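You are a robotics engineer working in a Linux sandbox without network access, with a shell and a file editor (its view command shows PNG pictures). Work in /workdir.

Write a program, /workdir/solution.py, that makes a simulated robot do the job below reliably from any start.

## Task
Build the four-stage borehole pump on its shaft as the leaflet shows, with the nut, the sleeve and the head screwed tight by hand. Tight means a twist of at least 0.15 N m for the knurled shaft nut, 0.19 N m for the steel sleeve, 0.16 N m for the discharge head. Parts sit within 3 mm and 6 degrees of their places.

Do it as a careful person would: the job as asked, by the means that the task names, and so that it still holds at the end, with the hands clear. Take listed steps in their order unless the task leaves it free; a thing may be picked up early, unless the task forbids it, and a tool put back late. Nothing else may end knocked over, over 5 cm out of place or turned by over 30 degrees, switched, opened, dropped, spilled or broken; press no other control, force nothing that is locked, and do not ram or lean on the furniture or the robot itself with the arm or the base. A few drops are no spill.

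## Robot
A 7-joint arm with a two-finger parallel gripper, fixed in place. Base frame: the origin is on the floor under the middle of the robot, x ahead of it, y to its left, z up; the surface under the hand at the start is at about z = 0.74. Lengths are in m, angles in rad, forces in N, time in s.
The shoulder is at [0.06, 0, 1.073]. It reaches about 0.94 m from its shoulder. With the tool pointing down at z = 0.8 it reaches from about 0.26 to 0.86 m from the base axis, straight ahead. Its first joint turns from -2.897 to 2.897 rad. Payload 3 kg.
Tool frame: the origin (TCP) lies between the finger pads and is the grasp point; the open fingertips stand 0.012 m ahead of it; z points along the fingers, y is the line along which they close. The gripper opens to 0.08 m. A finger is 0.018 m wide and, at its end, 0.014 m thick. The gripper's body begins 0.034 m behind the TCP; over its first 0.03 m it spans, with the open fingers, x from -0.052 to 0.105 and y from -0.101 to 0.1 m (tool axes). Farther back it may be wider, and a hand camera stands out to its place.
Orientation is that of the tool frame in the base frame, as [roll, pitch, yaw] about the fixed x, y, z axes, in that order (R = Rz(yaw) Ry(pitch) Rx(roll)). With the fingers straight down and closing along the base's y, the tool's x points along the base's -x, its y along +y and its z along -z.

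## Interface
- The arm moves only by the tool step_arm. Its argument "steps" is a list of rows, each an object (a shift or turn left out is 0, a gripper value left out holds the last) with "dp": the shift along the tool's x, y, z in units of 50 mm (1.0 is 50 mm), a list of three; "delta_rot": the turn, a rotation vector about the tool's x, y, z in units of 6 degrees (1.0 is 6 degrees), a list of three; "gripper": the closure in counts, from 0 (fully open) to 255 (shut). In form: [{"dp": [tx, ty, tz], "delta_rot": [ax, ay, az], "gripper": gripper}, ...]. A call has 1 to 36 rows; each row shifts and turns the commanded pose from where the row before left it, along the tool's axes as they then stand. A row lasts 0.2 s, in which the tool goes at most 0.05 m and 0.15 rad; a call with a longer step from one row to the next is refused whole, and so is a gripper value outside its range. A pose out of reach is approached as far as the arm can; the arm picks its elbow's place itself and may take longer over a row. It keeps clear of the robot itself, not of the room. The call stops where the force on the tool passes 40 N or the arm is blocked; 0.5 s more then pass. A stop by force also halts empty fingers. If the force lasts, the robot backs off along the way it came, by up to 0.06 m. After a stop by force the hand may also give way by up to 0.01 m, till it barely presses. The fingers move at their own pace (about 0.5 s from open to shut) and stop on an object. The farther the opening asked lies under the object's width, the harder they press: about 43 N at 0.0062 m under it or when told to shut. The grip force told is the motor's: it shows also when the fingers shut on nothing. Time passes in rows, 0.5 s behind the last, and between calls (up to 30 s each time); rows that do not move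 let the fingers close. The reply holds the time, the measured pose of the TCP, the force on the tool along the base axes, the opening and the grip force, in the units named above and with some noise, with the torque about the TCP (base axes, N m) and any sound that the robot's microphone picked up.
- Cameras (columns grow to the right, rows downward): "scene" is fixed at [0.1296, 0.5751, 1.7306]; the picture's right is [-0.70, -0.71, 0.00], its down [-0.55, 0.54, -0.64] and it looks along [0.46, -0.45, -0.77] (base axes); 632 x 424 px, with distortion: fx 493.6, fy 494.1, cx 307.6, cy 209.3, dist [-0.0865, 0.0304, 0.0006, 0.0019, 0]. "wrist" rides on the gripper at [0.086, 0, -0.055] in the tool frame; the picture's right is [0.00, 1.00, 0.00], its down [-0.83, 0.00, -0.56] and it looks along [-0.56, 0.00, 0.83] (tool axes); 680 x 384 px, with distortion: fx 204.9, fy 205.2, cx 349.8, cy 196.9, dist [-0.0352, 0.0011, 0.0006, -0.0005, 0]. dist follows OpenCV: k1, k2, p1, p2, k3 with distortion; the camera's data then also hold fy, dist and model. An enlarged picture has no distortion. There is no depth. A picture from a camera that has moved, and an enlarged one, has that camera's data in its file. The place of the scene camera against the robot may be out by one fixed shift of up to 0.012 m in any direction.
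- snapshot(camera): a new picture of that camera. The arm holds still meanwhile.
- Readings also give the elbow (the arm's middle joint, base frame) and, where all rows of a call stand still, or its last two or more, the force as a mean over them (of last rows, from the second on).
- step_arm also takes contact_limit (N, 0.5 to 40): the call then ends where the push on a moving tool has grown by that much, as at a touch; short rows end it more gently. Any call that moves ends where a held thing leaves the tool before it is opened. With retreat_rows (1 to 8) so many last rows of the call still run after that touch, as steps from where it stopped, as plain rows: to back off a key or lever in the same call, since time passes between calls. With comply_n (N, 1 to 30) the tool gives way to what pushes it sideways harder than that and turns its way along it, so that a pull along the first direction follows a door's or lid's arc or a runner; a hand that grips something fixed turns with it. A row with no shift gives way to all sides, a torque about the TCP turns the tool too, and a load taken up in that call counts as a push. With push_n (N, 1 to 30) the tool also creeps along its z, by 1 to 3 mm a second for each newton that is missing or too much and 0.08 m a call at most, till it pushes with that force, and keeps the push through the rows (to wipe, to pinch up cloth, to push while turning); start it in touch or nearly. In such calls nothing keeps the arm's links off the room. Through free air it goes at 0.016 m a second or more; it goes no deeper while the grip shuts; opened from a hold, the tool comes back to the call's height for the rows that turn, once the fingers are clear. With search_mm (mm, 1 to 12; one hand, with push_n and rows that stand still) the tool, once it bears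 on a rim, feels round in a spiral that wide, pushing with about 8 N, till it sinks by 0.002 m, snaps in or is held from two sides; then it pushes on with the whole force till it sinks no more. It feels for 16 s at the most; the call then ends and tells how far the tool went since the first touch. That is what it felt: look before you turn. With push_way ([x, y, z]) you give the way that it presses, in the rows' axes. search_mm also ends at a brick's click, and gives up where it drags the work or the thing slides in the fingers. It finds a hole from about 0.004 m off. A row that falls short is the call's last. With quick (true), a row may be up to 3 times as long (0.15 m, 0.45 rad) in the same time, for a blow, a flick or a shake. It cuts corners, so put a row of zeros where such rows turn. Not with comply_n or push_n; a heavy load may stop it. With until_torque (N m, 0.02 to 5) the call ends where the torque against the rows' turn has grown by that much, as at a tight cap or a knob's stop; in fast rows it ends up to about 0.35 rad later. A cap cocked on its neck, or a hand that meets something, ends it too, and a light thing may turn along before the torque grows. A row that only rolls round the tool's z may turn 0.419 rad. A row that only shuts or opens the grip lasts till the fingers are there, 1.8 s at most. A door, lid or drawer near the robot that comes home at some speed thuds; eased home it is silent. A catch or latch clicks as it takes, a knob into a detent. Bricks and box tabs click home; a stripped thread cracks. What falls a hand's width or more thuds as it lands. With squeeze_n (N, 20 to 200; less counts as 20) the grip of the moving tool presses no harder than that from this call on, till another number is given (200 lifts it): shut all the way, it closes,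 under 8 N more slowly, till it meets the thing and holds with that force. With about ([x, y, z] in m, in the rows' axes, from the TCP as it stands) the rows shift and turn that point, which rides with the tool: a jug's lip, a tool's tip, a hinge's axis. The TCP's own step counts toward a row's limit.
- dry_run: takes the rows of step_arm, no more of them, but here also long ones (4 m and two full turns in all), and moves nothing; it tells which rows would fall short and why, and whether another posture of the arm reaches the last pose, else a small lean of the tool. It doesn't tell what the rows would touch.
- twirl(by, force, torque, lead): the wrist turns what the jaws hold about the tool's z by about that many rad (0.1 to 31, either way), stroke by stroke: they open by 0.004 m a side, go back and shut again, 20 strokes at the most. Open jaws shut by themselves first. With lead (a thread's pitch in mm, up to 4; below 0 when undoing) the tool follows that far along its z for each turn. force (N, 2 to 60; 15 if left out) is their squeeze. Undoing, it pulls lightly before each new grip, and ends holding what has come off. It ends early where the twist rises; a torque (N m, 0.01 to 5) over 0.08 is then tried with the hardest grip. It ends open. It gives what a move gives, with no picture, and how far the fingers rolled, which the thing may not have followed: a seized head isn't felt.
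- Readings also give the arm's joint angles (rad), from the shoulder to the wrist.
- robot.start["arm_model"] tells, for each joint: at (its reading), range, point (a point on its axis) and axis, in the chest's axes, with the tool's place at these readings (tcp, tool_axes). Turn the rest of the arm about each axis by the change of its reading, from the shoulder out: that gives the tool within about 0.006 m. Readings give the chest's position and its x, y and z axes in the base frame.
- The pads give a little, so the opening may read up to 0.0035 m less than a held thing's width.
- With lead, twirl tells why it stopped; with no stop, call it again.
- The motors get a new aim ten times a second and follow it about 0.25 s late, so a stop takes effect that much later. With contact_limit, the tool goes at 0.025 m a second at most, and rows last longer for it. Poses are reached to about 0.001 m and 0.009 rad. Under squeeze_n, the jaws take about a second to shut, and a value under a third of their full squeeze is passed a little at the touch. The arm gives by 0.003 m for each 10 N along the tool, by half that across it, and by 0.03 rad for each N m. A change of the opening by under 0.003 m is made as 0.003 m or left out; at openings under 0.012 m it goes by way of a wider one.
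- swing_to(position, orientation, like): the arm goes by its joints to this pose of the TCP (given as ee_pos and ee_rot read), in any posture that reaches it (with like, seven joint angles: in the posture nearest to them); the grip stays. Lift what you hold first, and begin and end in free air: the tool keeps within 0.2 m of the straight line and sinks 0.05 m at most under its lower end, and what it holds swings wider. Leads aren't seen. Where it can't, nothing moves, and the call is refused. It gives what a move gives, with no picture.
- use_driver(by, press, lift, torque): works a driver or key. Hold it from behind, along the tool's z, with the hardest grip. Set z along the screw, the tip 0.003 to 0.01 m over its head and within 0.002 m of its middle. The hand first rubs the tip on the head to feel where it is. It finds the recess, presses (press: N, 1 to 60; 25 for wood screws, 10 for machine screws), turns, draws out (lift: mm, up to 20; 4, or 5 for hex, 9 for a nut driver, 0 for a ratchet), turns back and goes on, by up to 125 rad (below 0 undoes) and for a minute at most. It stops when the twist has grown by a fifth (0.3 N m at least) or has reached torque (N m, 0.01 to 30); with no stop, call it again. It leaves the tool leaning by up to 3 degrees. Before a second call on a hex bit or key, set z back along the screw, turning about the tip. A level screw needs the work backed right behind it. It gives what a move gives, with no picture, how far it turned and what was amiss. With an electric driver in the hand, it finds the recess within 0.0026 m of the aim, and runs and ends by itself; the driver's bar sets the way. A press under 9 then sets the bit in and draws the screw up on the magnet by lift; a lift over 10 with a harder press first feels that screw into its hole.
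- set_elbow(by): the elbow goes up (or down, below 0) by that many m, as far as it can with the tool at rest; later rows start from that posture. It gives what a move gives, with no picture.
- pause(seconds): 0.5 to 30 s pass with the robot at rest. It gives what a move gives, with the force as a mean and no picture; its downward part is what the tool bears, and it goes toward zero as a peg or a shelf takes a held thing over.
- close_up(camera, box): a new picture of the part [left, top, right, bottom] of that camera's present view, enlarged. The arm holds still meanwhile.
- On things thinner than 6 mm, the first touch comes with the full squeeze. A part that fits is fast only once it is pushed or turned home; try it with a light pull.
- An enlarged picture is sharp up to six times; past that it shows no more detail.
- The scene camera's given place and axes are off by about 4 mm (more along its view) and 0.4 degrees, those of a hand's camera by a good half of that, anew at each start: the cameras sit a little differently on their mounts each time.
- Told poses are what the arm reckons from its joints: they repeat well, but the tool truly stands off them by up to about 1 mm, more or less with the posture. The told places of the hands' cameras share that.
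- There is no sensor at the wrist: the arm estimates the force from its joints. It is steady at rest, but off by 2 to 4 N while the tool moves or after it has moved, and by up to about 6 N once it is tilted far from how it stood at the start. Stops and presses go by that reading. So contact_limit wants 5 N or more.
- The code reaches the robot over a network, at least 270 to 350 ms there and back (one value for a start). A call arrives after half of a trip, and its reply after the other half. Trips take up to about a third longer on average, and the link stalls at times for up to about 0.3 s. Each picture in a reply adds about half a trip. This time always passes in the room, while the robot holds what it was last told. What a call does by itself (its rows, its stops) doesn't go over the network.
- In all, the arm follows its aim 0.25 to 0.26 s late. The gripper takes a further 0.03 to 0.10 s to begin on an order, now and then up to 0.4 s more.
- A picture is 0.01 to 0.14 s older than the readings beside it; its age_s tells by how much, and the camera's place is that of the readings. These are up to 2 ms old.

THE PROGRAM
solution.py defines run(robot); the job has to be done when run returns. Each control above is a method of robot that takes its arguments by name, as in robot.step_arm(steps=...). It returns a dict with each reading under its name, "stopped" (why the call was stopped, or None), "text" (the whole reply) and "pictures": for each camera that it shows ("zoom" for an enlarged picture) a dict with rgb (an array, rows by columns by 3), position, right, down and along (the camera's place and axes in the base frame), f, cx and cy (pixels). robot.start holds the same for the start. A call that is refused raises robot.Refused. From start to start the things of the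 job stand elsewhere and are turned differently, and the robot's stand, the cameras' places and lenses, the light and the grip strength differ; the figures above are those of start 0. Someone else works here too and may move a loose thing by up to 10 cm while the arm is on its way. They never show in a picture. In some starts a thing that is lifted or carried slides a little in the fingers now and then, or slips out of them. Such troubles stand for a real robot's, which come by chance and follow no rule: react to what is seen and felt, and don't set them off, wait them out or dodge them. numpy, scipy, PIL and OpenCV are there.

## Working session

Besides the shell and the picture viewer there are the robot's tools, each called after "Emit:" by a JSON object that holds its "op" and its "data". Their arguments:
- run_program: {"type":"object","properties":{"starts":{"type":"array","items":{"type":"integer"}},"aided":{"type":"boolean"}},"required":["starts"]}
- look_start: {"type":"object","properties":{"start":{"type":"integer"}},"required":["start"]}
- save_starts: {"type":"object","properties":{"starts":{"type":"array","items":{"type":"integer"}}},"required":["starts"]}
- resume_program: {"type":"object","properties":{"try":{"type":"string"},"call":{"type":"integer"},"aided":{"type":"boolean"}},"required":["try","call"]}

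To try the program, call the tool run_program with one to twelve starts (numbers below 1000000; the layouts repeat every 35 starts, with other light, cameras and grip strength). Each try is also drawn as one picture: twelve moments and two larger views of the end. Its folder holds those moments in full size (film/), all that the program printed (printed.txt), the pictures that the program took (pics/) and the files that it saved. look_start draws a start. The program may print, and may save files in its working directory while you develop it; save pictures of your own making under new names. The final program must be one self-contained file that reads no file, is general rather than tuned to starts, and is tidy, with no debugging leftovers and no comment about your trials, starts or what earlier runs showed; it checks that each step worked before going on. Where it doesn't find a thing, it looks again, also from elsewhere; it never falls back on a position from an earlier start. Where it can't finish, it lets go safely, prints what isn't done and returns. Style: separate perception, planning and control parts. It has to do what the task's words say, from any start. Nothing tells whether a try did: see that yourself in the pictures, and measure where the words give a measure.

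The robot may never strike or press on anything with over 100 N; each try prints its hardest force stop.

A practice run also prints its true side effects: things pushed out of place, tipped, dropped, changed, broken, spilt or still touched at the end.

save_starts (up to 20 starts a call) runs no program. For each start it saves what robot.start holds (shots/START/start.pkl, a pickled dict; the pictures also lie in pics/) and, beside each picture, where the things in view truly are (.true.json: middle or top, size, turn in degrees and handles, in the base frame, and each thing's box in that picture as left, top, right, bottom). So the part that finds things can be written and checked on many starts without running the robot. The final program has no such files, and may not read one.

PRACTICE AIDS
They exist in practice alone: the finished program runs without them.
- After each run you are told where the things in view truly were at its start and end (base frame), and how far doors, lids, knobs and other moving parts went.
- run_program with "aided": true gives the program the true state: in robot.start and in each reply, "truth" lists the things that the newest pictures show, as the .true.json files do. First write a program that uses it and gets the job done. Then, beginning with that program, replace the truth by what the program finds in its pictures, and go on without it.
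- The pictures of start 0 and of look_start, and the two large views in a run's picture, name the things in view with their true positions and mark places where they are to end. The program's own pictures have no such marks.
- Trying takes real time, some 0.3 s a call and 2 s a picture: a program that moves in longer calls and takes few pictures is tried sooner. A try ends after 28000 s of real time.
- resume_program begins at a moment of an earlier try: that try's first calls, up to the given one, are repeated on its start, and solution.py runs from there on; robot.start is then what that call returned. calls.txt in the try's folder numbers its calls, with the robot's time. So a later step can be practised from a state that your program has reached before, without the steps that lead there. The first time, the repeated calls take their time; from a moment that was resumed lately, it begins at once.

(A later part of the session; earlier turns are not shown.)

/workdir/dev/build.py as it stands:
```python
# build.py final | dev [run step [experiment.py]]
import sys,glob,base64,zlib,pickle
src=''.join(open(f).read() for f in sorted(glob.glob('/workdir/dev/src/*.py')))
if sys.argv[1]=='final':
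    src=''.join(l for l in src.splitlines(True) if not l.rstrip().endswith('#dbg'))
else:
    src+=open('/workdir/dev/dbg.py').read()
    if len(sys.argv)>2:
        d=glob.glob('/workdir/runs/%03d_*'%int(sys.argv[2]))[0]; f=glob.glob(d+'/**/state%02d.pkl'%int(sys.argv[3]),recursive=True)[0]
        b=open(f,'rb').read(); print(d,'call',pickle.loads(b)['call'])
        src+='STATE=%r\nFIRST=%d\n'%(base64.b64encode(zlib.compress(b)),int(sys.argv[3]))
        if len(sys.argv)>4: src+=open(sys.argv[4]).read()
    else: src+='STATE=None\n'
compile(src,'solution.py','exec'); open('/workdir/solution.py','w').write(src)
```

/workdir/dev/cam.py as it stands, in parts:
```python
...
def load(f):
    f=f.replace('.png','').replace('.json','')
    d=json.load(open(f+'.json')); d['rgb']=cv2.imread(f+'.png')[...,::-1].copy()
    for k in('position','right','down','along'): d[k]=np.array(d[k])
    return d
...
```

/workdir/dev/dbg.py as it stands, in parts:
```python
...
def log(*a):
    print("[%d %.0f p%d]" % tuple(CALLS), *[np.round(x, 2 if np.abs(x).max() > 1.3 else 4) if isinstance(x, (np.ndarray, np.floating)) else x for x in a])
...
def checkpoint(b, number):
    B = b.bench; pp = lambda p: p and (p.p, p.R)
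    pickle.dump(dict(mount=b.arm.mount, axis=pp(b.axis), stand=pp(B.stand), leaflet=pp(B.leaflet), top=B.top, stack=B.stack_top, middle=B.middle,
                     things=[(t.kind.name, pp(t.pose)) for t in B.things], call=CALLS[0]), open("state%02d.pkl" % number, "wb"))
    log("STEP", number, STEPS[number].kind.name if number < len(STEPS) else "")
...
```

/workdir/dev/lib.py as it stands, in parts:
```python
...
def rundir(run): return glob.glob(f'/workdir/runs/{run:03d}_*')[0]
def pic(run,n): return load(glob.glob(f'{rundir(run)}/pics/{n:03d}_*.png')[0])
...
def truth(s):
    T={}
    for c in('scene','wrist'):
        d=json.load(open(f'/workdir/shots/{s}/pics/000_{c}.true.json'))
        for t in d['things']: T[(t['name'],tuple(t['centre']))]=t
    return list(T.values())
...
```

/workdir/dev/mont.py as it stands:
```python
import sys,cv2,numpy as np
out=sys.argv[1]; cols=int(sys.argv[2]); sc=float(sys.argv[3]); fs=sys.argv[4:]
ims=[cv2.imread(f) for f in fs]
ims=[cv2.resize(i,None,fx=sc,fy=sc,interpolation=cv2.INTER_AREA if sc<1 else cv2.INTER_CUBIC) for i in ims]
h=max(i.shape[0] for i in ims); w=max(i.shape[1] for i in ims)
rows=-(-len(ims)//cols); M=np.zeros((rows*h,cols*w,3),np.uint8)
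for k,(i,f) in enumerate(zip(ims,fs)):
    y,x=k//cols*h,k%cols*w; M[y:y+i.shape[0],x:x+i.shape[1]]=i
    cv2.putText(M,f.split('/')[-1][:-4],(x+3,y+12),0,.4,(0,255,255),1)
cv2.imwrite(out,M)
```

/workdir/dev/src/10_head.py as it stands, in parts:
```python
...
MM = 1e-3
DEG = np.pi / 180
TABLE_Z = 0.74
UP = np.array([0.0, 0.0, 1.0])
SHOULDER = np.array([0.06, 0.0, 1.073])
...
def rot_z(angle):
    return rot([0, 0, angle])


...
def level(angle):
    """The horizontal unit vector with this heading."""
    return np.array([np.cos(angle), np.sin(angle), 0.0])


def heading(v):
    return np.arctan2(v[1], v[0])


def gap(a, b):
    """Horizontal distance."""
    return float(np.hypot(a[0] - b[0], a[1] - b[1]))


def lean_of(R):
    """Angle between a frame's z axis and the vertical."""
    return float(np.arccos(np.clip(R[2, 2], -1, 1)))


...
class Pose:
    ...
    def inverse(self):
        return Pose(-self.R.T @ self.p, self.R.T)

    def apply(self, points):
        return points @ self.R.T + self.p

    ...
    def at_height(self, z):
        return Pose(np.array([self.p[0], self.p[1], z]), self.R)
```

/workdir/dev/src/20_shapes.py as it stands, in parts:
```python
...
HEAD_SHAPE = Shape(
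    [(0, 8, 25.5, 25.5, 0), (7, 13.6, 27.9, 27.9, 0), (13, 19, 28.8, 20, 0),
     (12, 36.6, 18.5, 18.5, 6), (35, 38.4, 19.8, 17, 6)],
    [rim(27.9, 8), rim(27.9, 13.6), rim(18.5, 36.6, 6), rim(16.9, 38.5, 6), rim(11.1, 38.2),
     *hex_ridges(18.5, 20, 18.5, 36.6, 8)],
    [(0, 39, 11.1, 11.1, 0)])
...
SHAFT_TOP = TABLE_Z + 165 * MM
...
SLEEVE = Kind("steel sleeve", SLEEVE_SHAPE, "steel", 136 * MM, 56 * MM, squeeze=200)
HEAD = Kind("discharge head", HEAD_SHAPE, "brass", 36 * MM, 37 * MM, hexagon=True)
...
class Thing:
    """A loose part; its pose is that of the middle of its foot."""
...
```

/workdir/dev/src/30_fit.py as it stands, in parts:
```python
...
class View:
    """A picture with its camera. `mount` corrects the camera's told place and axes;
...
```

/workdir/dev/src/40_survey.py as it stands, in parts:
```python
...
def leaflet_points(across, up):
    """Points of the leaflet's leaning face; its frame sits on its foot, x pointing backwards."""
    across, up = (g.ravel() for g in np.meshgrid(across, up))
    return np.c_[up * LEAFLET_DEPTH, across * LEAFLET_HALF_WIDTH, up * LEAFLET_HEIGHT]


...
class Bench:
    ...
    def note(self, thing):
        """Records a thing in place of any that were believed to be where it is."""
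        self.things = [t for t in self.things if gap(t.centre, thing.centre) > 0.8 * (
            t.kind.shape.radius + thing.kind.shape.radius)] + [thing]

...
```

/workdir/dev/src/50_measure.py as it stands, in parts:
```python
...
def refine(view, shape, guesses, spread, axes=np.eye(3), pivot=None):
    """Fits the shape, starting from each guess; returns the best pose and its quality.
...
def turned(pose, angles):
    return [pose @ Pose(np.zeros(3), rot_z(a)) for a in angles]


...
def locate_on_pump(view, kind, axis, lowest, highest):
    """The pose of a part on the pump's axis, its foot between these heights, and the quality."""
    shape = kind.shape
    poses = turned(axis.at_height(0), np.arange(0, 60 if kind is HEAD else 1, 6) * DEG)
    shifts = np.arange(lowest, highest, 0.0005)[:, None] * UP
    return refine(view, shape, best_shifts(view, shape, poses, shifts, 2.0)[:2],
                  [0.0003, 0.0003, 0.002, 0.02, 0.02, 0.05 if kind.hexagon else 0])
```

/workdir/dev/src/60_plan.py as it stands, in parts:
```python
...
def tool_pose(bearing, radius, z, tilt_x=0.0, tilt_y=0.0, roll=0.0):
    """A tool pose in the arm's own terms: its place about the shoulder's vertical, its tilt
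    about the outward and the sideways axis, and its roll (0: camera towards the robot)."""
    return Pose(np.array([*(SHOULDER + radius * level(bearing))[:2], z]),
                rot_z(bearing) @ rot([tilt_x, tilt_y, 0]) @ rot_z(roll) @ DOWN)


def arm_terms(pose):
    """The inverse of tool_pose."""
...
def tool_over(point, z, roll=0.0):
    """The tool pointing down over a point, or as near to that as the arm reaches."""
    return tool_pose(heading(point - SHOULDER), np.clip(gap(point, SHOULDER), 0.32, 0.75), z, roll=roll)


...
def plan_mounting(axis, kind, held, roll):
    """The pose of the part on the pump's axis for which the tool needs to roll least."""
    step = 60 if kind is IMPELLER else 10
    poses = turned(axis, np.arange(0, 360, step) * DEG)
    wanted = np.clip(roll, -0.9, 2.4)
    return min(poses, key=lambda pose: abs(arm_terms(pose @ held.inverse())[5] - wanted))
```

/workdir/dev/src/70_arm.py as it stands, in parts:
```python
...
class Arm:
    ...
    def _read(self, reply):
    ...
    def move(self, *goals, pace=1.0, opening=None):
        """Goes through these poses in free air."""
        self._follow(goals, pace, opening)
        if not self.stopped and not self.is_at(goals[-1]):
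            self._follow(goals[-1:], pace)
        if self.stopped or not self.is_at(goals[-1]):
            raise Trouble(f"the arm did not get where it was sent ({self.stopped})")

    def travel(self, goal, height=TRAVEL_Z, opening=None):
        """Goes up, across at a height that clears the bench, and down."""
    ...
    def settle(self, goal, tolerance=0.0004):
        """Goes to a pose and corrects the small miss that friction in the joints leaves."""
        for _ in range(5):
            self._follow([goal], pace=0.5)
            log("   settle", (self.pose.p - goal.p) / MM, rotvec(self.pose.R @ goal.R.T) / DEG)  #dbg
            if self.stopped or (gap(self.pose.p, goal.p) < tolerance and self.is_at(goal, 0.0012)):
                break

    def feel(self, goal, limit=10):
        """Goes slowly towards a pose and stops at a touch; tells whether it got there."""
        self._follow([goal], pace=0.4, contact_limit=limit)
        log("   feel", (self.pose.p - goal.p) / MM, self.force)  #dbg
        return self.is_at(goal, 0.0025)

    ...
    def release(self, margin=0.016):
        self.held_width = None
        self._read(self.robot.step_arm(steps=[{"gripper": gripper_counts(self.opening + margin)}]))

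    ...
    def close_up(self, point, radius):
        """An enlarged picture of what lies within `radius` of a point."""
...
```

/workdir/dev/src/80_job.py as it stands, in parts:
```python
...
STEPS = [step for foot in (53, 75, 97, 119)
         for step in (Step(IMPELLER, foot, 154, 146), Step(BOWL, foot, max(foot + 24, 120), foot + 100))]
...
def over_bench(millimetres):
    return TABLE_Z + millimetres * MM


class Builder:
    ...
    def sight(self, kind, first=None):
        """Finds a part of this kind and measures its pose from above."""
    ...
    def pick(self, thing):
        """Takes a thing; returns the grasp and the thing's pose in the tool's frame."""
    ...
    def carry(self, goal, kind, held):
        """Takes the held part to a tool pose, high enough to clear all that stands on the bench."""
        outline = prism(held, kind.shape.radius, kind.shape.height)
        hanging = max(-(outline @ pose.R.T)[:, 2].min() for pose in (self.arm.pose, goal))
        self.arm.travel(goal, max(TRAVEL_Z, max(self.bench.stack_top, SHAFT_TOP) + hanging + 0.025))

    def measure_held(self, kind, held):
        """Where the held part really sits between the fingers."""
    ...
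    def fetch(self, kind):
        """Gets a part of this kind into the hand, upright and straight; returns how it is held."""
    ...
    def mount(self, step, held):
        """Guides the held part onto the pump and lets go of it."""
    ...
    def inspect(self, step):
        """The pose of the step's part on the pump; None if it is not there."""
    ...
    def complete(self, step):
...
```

View /tmp/a.png

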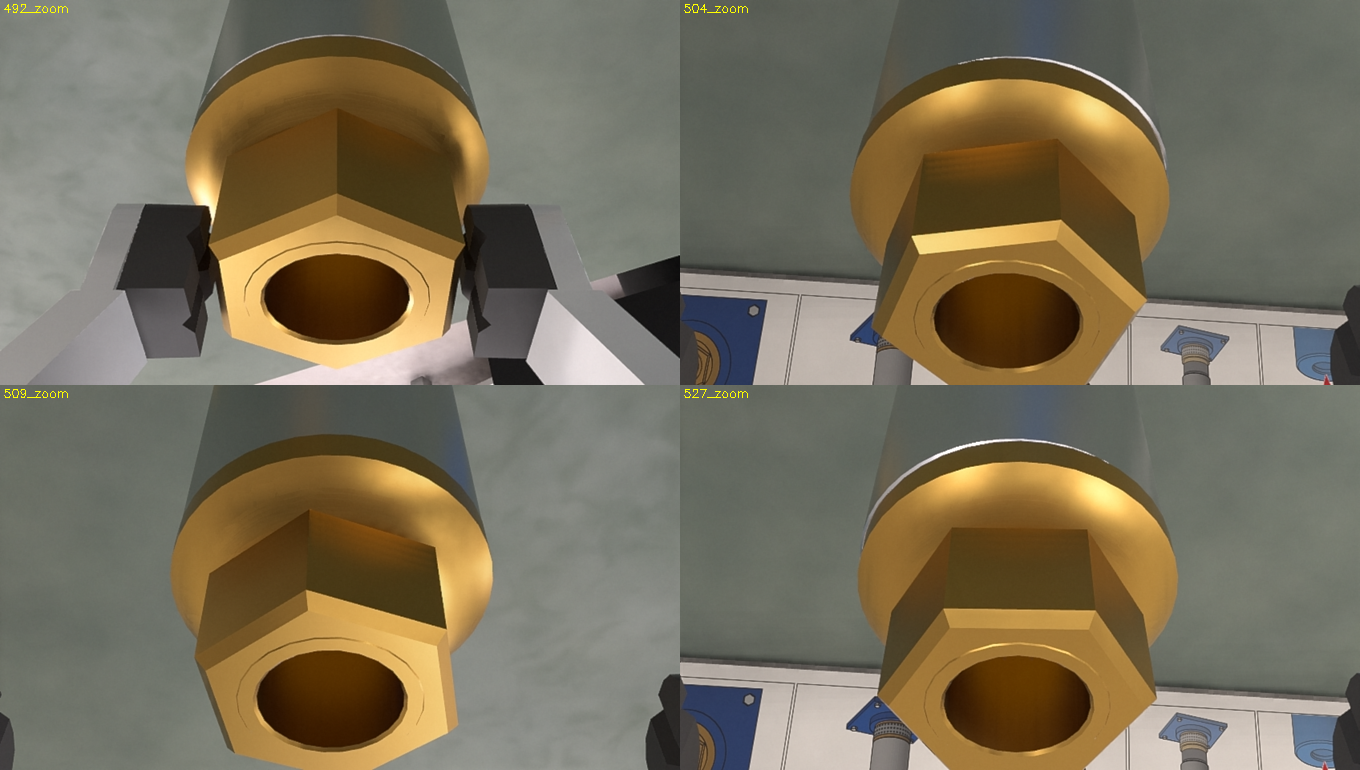

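```bash
cd /workdir && python3 - <<'E'
import re
f='dev/src/50_measure.py'; s=open(f).read()
s=s.replace("""    poses = turned(axis.at_height(0), np.arange(0, 60 if kind is HEAD else 1, 6) * DEG)
    shifts = np.arange(lowest, highest, 0.0005)[:, None] * UP
""","""    poses = turned(axis.at_height(lowest), np.arange(0, 60 if kind is HEAD else 1, 6) * DEG)
    shifts = np.arange(0, highest - lowest, 0.0005)[:, None] * UP
""")
open(f,'w').write(s)
E
cat > /tmp/t9.py <<'E'
exec(open('/workdir/dev/lib.py').read())
d=pickle.load(open(rundir(14)+'/state13.pkl','rb')); axis=Pose(*d['axis'])
print(axis.p)
for n in (473,492,504,509,527,532):
    v=View(pic(15,n),d['mount'])
    if n==473: continue
    pose,q=locate_on_pump(v,HEAD,axis,over_bench(170),over_bench(195))
    pose,q=refine(v,HEAD_SHAPE,[pose],[.002,.002,.002,.02,.02,.05])
    print(n,((pose.p-axis.p)/MM).round(2),round(lean_of(pose.R)/DEG,2),round(heading(pose.R[:,0])/DEG%60,1),round(q,2))
import re
zs=sorted(int(os.path.basename(f)[:3]) for f in glob.glob(rundir(14)+'/pics/*_zoom.png'))
L=[l for l in open(rundir(14)+'/printed.txt') if re.search('look|hover|in hand|on pump',l)]
zs=zs[9:]; k=0
for l,n in zip(L,zs):
    if 'on pump' in l:
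        st=STEPS[k]; k+=1; home=over_bench(st.home)
        v=View(pic(14,n),d['mount']); pose,q=locate_on_pump(v,st.kind,axis,home-.006,home+.03)
        print(n,st.kind.name,((pose.p-axis.at_height(home).p)/MM).round(2),round(lean_of(pose.R)/DEG,2),round(q,2))
E
python3 /tmp/t9.py
```

```text
[0.6536 0.1    0.74  ]
492 [  0.43   0.06 178.82] 0.09 30.6 0.96
504 [ -0.24  -0.76 178.76] 0.28 48.6 0.98
509 [  0.36  -0.79 178.96] 0.09 48.6 0.97
527 [ -0.11   0.48 178.91] 0.19 38.7 0.96
532 [  0.4    0.23 178.79] 0.09 38.7 0.99
62 stage impeller [0.   0.02 1.45] 0.0 0.76
95 diffuser bowl [0.68 0.18 0.23] 0.31 0.81
121 stage impeller [ 0.11 -0.17  1.19] 0.11 0.77
147 diffuser bowl [ 0.07 -0.78 -0.64] 0.62 0.74
174 stage impeller [-0.17 -0.19  0.6 ] 0.48 0.81
214 diffuser bowl [0.21 0.55 0.4 ] 0.62 0.79
254 stage impeller [ 0.15 -0.24  1.42] 0.06 0.76
280 diffuser bowl [ 0.11 -0.17 -0.25] 0.21 0.76
301 shaft bush [-0.12 -0.08  1.46] 0.78 0.87
332 shaft nut [-0.11  0.01  0.27] 0.12 0.92
373 valve seat [-0.25 -0.11 -0.72] 0.22 1.0
397 check valve [-0.21  0.51  1.23] 0.17 0.93
459 steel sleeve [ 0.13  0.08 -0.15] 0.15 0.83
```

```bash
cd /workdir && cat > dev/exp/head2.py <<'E'
def fit(b,tag):
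    v=b.arm.close_up(b.axis.at_height(.935).p,.04)
    pose,q=locate_on_pump(v,HEAD,b.axis,over_bench(170),over_bench(195))
    pose,q=refine(v,HEAD_SHAPE,[pose],[.002,.002,.002,.02,.02,.05])
    log(tag,(pose.p-b.axis.p)/MM,round(lean_of(pose.R)/DEG,2),round(heading(pose.R[:,0])/DEG%60,1),round(q,2),"tcp",round((b.arm.pose.p[2]-TABLE_Z)/MM,1),round(b.arm.roll,2),b.arm.force,b.arm.reply["torque"],b.arm.opening)
def experiment(b):
    kind=HEAD; a=b.arm; R=a.robot
    a.travel(tool_over(b.axis.p+np.array([.06,0,0]),1.06,0),1.06,opening=.08)
    L=b.bench.leaflet
    for u,w in ((0,.5),(.45,.17),(-.45,.17),(0,.17)):
        a.close_up(L.apply(leaflet_points([u],[w]))[0],.16 if w>.4 else .05)
    held=b.fetch(kind)
    above=max(b.bench.stack_top,SHAFT_TOP)+.012
    axis=plan_mounting(b.axis.at_height(above),kind,held,3)
    b.carry(axis@held.inverse(),kind,held); held=b.measure_held(kind,held)
    tool=axis@held.inverse(); drop=tool.p[2]-above
    a.settle(tool.at_height(over_bench(189)+drop))
    a.settle(tool.at_height(over_bench(183.5)+drop)); fit(b,"183")
    for k in range(3):
        a._read(R.step_arm(steps=[{"delta_rot":[0,0,1.2],"dp":[0,0,.0006]}]*10+[{}]*2,until_torque=.3)); fit(b,"turn")
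    a._read(R.step_arm(steps=[{"dp":[0,0,.02]}]*6+[{}]*3,contact_limit=10)); fit(b,"down")
    for k in range(3):
        a._read(R.step_arm(steps=[{"delta_rot":[0,0,-1.2]}]*10+[{}]*2,until_torque=.3)); fit(b,"left")
    a._read(R.step_arm(steps=[{"dp":[0,0,.02]}]*6+[{}]*3,contact_limit=25)); fit(b,"press")
    for k in range(3):
        a._read(R.step_arm(steps=[{"delta_rot":[0,0,1.2]}]*10+[{}]*2,until_torque=.3)); fit(b,"right")
    a._read(R.step_arm(steps=[{"dp":[0,0,-.02]}]*16+[{}]*3,contact_limit=10)); fit(b,"pull")
E
python3 dev/build.py dev 14 13 dev/exp/head2.py
```

```text
/workdir/runs/014_start0 call 407
```

Emit:
{"op": "resume_program", "data": {"try": "014_start0", "call": 407}}

```text
start 0: the program ran to its end; ended at 1035 s after 50 calls; force stops 0; side effects: bh head is still touched; picture: runs/016_start0/film.png
truly, at the start (base frame, m): stage impeller middle [0.402, 0.199, 0.751], turned 1.0 degrees; diffuser bowl middle [0.645, -0.311, 0.751], turned 102.0 degrees; stage impeller middle [0.703, 0.239, 0.751], turned -90.0 degrees; diffuser bowl middle [0.811, -0.159, 0.751], turned -10.0 degrees; stage impeller middle [0.553, -0.101, 0.751], turned -120.0 degrees; diffuser bowl middle [0.815, -0.275, 0.751], turned 4.0 degrees; stage impeller middle [0.788, 0.467, 0.751], turned 145.0 degrees; diffuser bowl middle [0.685, -0.169, 0.751], turned 63.0 degrees; shaft bush middle [0.543, 0.178, 0.746], turned 46.0 degrees; valve seat middle [0.501, 0.114, 0.758], turned 88.0 degrees; check valve middle [0.774, 0.327, 0.752], turned 113.0 degrees; knurled shaft nut middle [0.735, 0.165, 0.746], turned -165.0 degrees; steel sleeve middle [0.54, -0.221, 0.768], turned 14.0 degrees; discharge head middle [0.733, -0.046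, 0.759], turned 142.0 degrees
truly, at the end (base frame, m): valve seat middle [0.654, 0.1, 0.899], turned 74.0 degrees; check valve middle [0.655, 0.101, 0.925], turned 98.0 degrees; steel sleeve middle [0.655, 0.1, 0.856], turned 180.0 degrees; discharge head middle [0.656, 0.1, 0.954], turned 117.0 degrees; leaflet middle [0.99, 0.138, 0.873], turned -85.0 degrees
0421
[451 1020 p18] right [  0.98  -0.27 178.89] 0.15 51.6 0.96 tcp 217.2 1.75 [-1.3  0.5 -1.2] [-0.17, 0.04, 0.15] 0.0421
[453 1024 p19] right [  0.75  -0.54 179.21] 0.66 40.0 0.96 tcp 217.3 0.5 [-1.5  1.3 -1.1] [-0.16, -0.08, 0.06] 0.0421
[455 1029 p20] right [  0.51   0.13 179.54] 1.24 26.7 0.95 tcp 217.6 -0.77 [-3.9  1.  -0.5] [-0.2, 0.09, 0.04] 0.0421
[457 1034 p21] pull [  1.45  -0.95 194.56] 2.22 26.7 0.64 tcp 233.2 -0.77 [ 0.1  0.4 -3.4] [-0.16, 0.1, -0.09] 0.0421
END [457, 1034.0, 21]
```

```bash
cd /workdir; cut -c1-200 runs/016_start0/printed.txt | grep -v settle; cd runs/016_start0/pics; python3 /workdir/dev/mont.py /tmp/a.png 2 1 $(ls *_zoom.png | head -5 | tail -4)
```

```text
[416 954 p6]   look discharge head [ 0.7317 -0.0454  0.74  ] [ 3.67 -0.3 ] 0.93
[416 954 p6]   grasp [-0.0675  0.6733  0.776   0.      0.     -0.0812] True 0.05499999999999999
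[418 958 p7]   hover [-0.0881 -0.3852] 0.97
[419 962 p7]    feel [-0.3411 -0.2706  0.1   ] [-0.6  1.2 -0.5]
[420 964 p7]    grip 0.0421 26.0
[424 973 p8]   in hand [-1.66 -0.68  6.49] [0.02   0.3247 0.079 ] 0.98
[433 983 p9] 183 [  0.16  -1.08 183.27] 0.84 30.7 0.99 tcp 225.6 2.47 [-0.1  2.3 -2.6] [-0.3, 0.16, 0.08] 0.0421
[435 987 p10] turn [  0.97  -0.01 183.24] 0.73 18.8 0.97 tcp 225.4 1.21 [-0.5  0.8 -1.3] [-0.07, 0.08, 0.16] 0.0421
[437 992 p11] turn [  1.32  -0.17 182.88] 1.31 6.8 0.99 tcp 226.1 -0.05 [-3.8  2.7 -0.9] [-0.01, -0.09, 0.26] 0.0421
[439 996 p12] turn [  0.39  -0.21 182.2 ] 1.56 55.0 0.97 tcp 225.6 -1.3 [-0.8  0.  -1.2] [-0.13, 0.08, 0.12] 0.0421
[441 1000 p13] down [  0.54  -0.4  178.87] 0.4 55.0 0.97 tcp 222.1 -1.3 [-2.3  0.5  4. ] [-0.23, 0.08, 0.21] 0.0421
[443 1005 p14] left [  0.01  -0.99 178.7 ] 0.33 5.7 0.97 tcp 220.5 -0.05 [-2.7  2.9 -0.5] [-0.18, -0.14, -0.01] 0.0421
[445 1009 p15] left [  0.43  -0.95 179.12] 0.34 17.6 0.98 tcp 220.0 1.21 [-3.5  1.5  1.1] [-0.09, 0.01, 0.12] 0.0421
[447 1014 p16] left [  0.59  -0.64 179.27] 0.46 29.9 0.99 tcp 220.0 2.47 [-1.3  2.2 -1.4] [-0.2, -0.05, -0.02] 0.0421
[449 1017 p17] press [  0.77  -0.68 178.89] 0.05 29.8 0.99 tcp 219.6 2.47 [-4.1  1.6  8.6] [-0.32, 0.02, -0.04] 0.0421
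[450 1020 p17]    ! stopped in row 8: the torque grew by the amount asked; the commanded pose is now the measured one None [0.6552 0.0985 0.9572] [-1.3  0.5 -1.2] 0.0421
[451 1020 p18] right [  0.98  -0.27 178.89] 0.15 51.6 0.96 tcp 217.2 1.75 [-1.3  0.5 -1.2] [-0.17, 0.04, 0.15] 0.0421
[453 1024 p19] right [  0.75  -0.54 179.21] 0.66 40.0 0.96 tcp 217.3 0.5 [-1.5  1.3 -1.1] [-0.16, -0.08, 0.06] 0.0421
[455 1029 p20] right [  0.51   0.13 179.54] 1.24 26.7 0.95 tcp 217.6 -0.77 [-3.9  1.  -0.5] [-0.2, 0.09, 0.04] 0.0421
[457 1034 p21] pull [  1.45  -0.95 194.56] 2.22 26.7 0.64 tcp 233.2 -0.77 [ 0.1  0.4 -3.4] [-0.16, 0.1, -0.09] 0.0421
END [457, 1034.0, 21]                                                                                                                                                                                   
```

View /tmp/a.png

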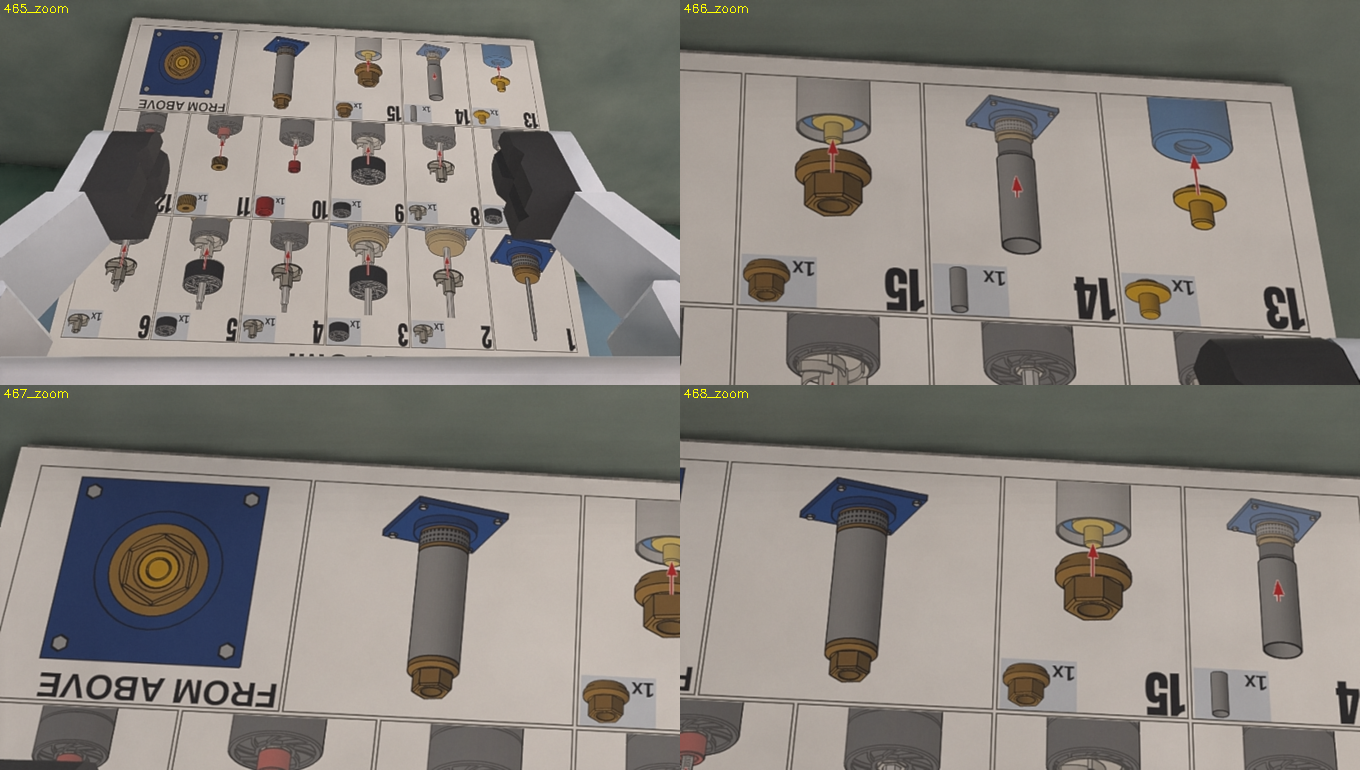

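```bash
cd /workdir && cat > dev/exp/flip.py <<'E'
def experiment(b):
    global grasp_choices
    a=b.arm; R=a.robot; kind=SLEEVE; orig=grasp_choices
    def ends(thing):
        for s in (-1,1):
            a.close_up(thing.centre+s*.06*thing.pose.R[:,2],.035)
    def middle(thing,tilt):
        for t,f in orig(thing,tilt):
            if gap(t.p,thing.centre)<.005 and arm_terms(t)[5]<1.5: yield t,True
    want=[level(.24)]
    for k in range(4):
        try:
            thing=b.sight(kind); ends(thing)
            grasp_choices=middle
            g,held=b.pick(thing); r0=a.roll
            a.move(a.pose.at_height(.80),pace=.3); t=a.terms.copy(); t[5]+=1.3; a.move(tool_pose(*t),pace=.3)
            a.feel(a.pose.at_height(g.tool.p[2])); th=Thing(kind,a.pose@held); a.release(); b.bench.note(th); want[0]=rot_z(1.3)@want[0]
            break
        except Trouble as e: log(e)
    def forced(thing,tilt):
        for t,f in orig(thing,tilt):
            if thing.upright or thing.kind is not SLEEVE or (t.p-thing.centre)@want[0]>.03: yield t,f
    grasp_choices=forced
    ends(b.sight(kind))
    b.complete(STEPS[12]); checkpoint(b,13)
    st=STEPS[13]; foot=b.mount(st,b.fetch(HEAD)); b.inspect(st)
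E
python3 dev/build.py dev 14 12 dev/exp/flip.py
```

```text
/workdir/runs/014_start0 call 349
```

Emit:
{"op": "resume_program", "data": {"try": "014_start0", "call": 349}}

```text
start 0: the program ran to its end; ended at 998 s after 85 calls; force stops 0; side effects: none; picture: runs/017_start0/film.png
truly, at the start (base frame, m): stage impeller middle [0.402, 0.199, 0.751], turned 1.0 degrees; diffuser bowl middle [0.645, -0.311, 0.751], turned 102.0 degrees; stage impeller middle [0.703, 0.239, 0.751], turned -90.0 degrees; diffuser bowl middle [0.811, -0.159, 0.751], turned -10.0 degrees; stage impeller middle [0.553, -0.101, 0.751], turned -120.0 degrees; diffuser bowl middle [0.815, -0.275, 0.751], turned 4.0 degrees; stage impeller middle [0.788, 0.467, 0.751], turned 145.0 degrees; diffuser bowl middle [0.685, -0.169, 0.751], turned 63.0 degrees; shaft bush middle [0.543, 0.178, 0.746], turned 46.0 degrees; valve seat middle [0.501, 0.114, 0.758], turned 88.0 degrees; check valve middle [0.774, 0.327, 0.752], turned 113.0 degrees; knurled shaft nut middle [0.735, 0.165, 0.746], turned -165.0 degrees; steel sleeve middle [0.54, -0.221, 0.768], turned 14.0 degrees; discharge head middle [0.733, -0.046, 0.759], turned 142.0 degrees
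truly, at the end (base frame, m): valve seat middle [0.655, 0.101, 0.899], turned 75.0 degrees; steel sleeve middle [0.655, 0.1, 0.856], turned -77.0 degrees; discharge head middle [0.655, 0.1, 0.943], turned 151.0 degrees; leaflet middle [0.99, 0.138, 0.873], turned -85.0 degrees
4923] [-3.   0.4 -2.6]
[430 993 p18]    settle [-0.0959 -0.3312  0.3077] [-0.2809  0.324   0.1919]
[431 995 p18]    ! stopped in row 3: the force on the tool changed by as much as was asked; the commanded pose now lies on the row's line, as far along as the tool got None [0.6529 0.0996 0.9608] [-0.7  1.2 -2. ] 0.0421
[431 995 p18]    feel [ 0.   -0.43  6.41] [-0.7  1.2 -2. ]
[431 995 p18]   foot at 183.91
[434 998 p19]   on pump [ 0.03 -0.23  5.19] 0.14427199302933832 0.97
END [434, 997.5, 19]
```

```bash
cd /workdir; sed 's/\[.chest position.*1.0\]\]., //' runs/017_start0/printed.txt | cut -c1-200 | grep -v "settle\|feel"; cd runs/017_start0/pics; ls *zoom.png | tr '\n' ' '; python3 /workdir/dev/mont.py /tmp/a.png 3 .7 $(ls *_zoom.png | head -13 | tail -12)
```

```text
[353 766 p2]   look steel sleeve [ 0.4696 -0.2369  0.768 ] [ 1.35 -2.02] 0.62
[355 766 p4]   grasp [-0.4318  0.5265  0.77    0.      0.      0.6693] True 0.074
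[358 773 p5]   hover [ 0.073  -0.6476] 0.75
[360 778 p5]    grip 0.0559 43.3
[366 794 p6]   look steel sleeve [ 0.5321 -0.2902  0.7683] [-3.83  1.07] 0.74
[370 797 p9]   look steel sleeve [ 0.5322 -0.2902  0.7683] [ 0.0737 -0.0506] 0.74
[370 797 p9]   grasp [-0.3357  0.5047  0.7705  0.      0.     -1.2701] True 0.074
[373 806 p10]   hover [-0.3786 -0.5082] 0.83
[375 812 p10]    grip 0.0556 43.1
[377 815 p11]   in hand [ 0.85 -1.11 -4.59] [ 0.   -1.49 -0.  ] 0.82
[377 815 p11]   set down [-0.36  0.5   0.86  1.59  0.   -1.57]
[381 827 p11]    ! stopped in row 4: the force on the tool changed by as much as was asked; the commanded pose now lies on the row's line, as far along as the tool got None [ 0.5294 -0.1754  0.8673] [
[386 835 p12]   look steel sleeve [ 0.5349 -0.154   0.74  ] [ 6.7  19.82] 0.87
[386 835 p12]   grasp [-0.3136  0.4993  0.876   0.      0.     -1.0891] True 0.074
[389 839 p13]   hover [ 0.0384 -0.1831] 0.79
[391 845 p13]    grip 0.0562 42.8
[395 852 p14]   in hand [ 0.0644 -0.5437  0.1523] [-0.1134  0.1637 -0.004 ] 0.88
[407 873 p14]    ! stopped in row 11: the force on the tool changed by as much as was asked; the commanded pose now lies on the row's line, as far along as the tool got None [0.653  0.1005 0.9255] [-1
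[407 873 p14]   foot at 49.35
[413 941 p14]    twirl [0.6545 0.0991 0.9209] 'fingers rolled: 16.755', 'strokes: 6']
[414 966 p14]    ! the twist at the wrist rose to the torque asked for None [0.6548 0.0993 0.9207] [-0.9  2.  -0.9] 0.071
[414 966 p14]    twirl [0.6548 0.0993 0.9207] ['chest axes: [[1.0, 0.0, 0.0], [0.0, 1.0, 0.0], [0.0, 0.0, 1.0]]', 'fingers rolled: 1.902', 'strokes: 3', 'stopped: the twist at the wrist rose to the to
[416 968 p15]   on pump [ 0.0512 -0.0154 -0.1871] 0.11249869605468468 0.85
[416 968 p15] STEP 13 discharge head
[419 972 p16]   look discharge head [ 0.7317 -0.0454  0.74  ] [ 0.31 -2.23] 0.93
[419 972 p16]   grasp [-0.0675  0.6732  0.776   0.      0.     -0.0855] True 0.05499999999999999
[421 976 p17]   hover [-0.2827 -0.3897] 0.97
[423 982 p17]    grip 0.0421 25.9
[427 988 p18]   in hand [-0.6526 -0.0204  0.8929] [-0.1036  0.0435  0.1626] 0.96
[431 995 p18]    ! stopped in row 3: the force on the tool changed by as much as was asked; the commanded pose now lies on the row's line, as far along as the tool got None [0.6529 0.0996 0.9608] [-0.
[431 995 p18]   foot at 183.91
[434 998 p19]   on pump [ 0.03 -0.23  5.19] 0.14427199302933832 0.97
END [434, 997.5, 19]                                                                                                                                                                                    
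398_zoom.png 402_zoom.png 403_zoom.png 404_zoom.png 408_zoom.png 416_zoom.png 417_zoom.png 418_zoom.png 420_zoom.png 423_zoom.png 428_zoom.png 437_zoom.png 440_zoom.png 446_zoom.png 469_zoom.png 472_zoom.png 474_zoom.png 480_zoom.png 488_zoom.png 
```

View /tmp/a.png

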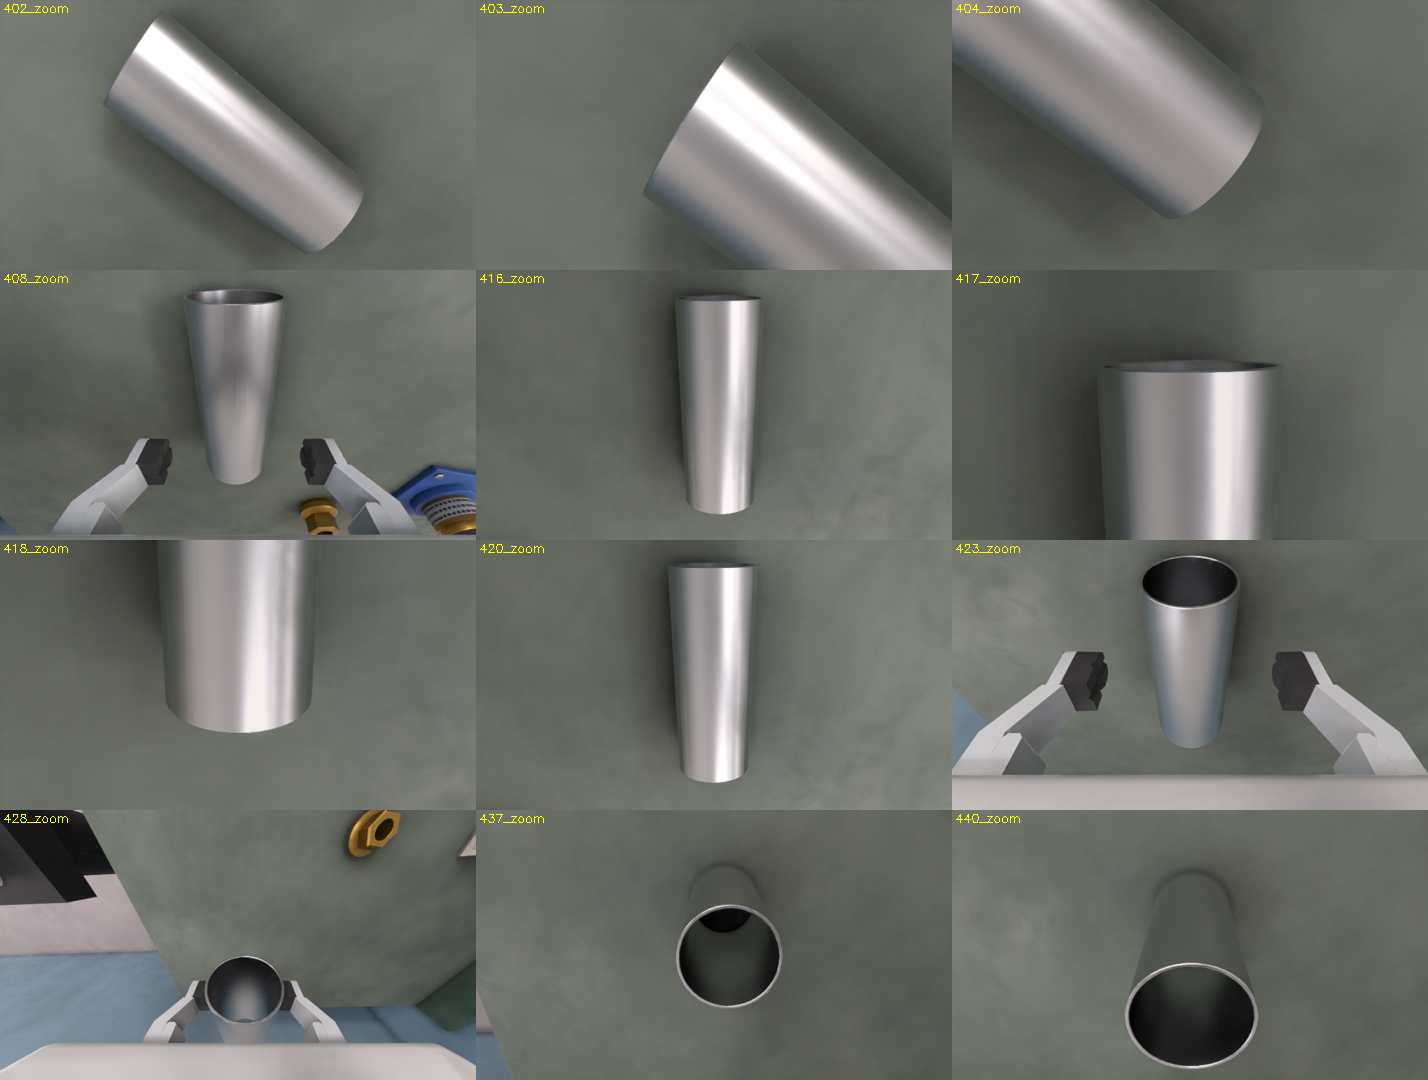

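```bash
cd /workdir && cat > /tmp/t10.py <<'E'
exec(open('/workdir/dev/lib.py').read())
for s in range(20):
    for t in truth(s):
        if t['name']=='steel sleeve':
            if s==0: print(t)
            c=np.array(t['centre']); print(s,c[:2],t.get('turn',t.get('turn_deg',t.get('yaw'))),round(heading(c-SHOULDER)/DEG)); break
E
python3 /tmp/t10.py; python3 dev/mont.py /tmp/a.png 2 1 runs/017_start0/pics/423_zoom.png runs/017_start0/pics/469_zoom.png runs/014_start0/pics/$(ls runs/014_start0/pics | grep zoom.png | awk -F_ '$1>415&&$1<425' | head -1) runs/014_start0/pics/459_zoom.png; ls runs/014_start0/pics | grep zoom.png | tail -18 | tr '\n' ' '
```

```text
{'name': 'steel sleeve', 'centre': [0.54, -0.221, 0.768], 'size': [0.056, 0.056, 0.141], 'yaw': 14.0, 'tilt': 90, 'foot_top_z': [0.74, 0.796], 'box': [361, 125, 392, 186]}
0 [ 0.54  -0.221] 14.0 -25
1 [0.778 0.343] 129.0 26
2 [ 0.555 -0.293] -154.0 -31
3 [ 0.44  -0.342] 35.0 -42
4 [0.808 0.339] -177.0 24
5 [0.801 0.023] 6.0 2
6 [ 0.175 -0.683] -180.0 -80
7 [ 0.794 -0.429] -51.0 -30
8 [ 0.6   -0.141] -175.0 -15
9 [0.702 0.053] -6.0 5
10 [0.798 0.374] 171.0 27
11 [0.71  0.176] -30.0 15
12 [0.712 0.099] -31.0 9
13 [ 0.605 -0.554] -10.0 -45
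14 [0.663 0.168] -172.0 16
15 [ 0.423 -0.106] 179.0 -16
16 [ 0.785 -0.433] -175.0 -31
17 [0.858 0.353] 88.0 24
18 [0.489 0.041] -27.0 5
19 [ 0.704 -0.288] 31.0 -24
377_zoom.png 380_zoom.png 386_zoom.png 397_zoom.png 400_zoom.png 404_zoom.png 418_zoom.png 421_zoom.png 426_zoom.png 435_zoom.png 437_zoom.png 443_zoom.png 459_zoom.png 462_zoom.png 465_zoom.png 471_zoom.png 593_zoom.png 706_zoom.png 
```

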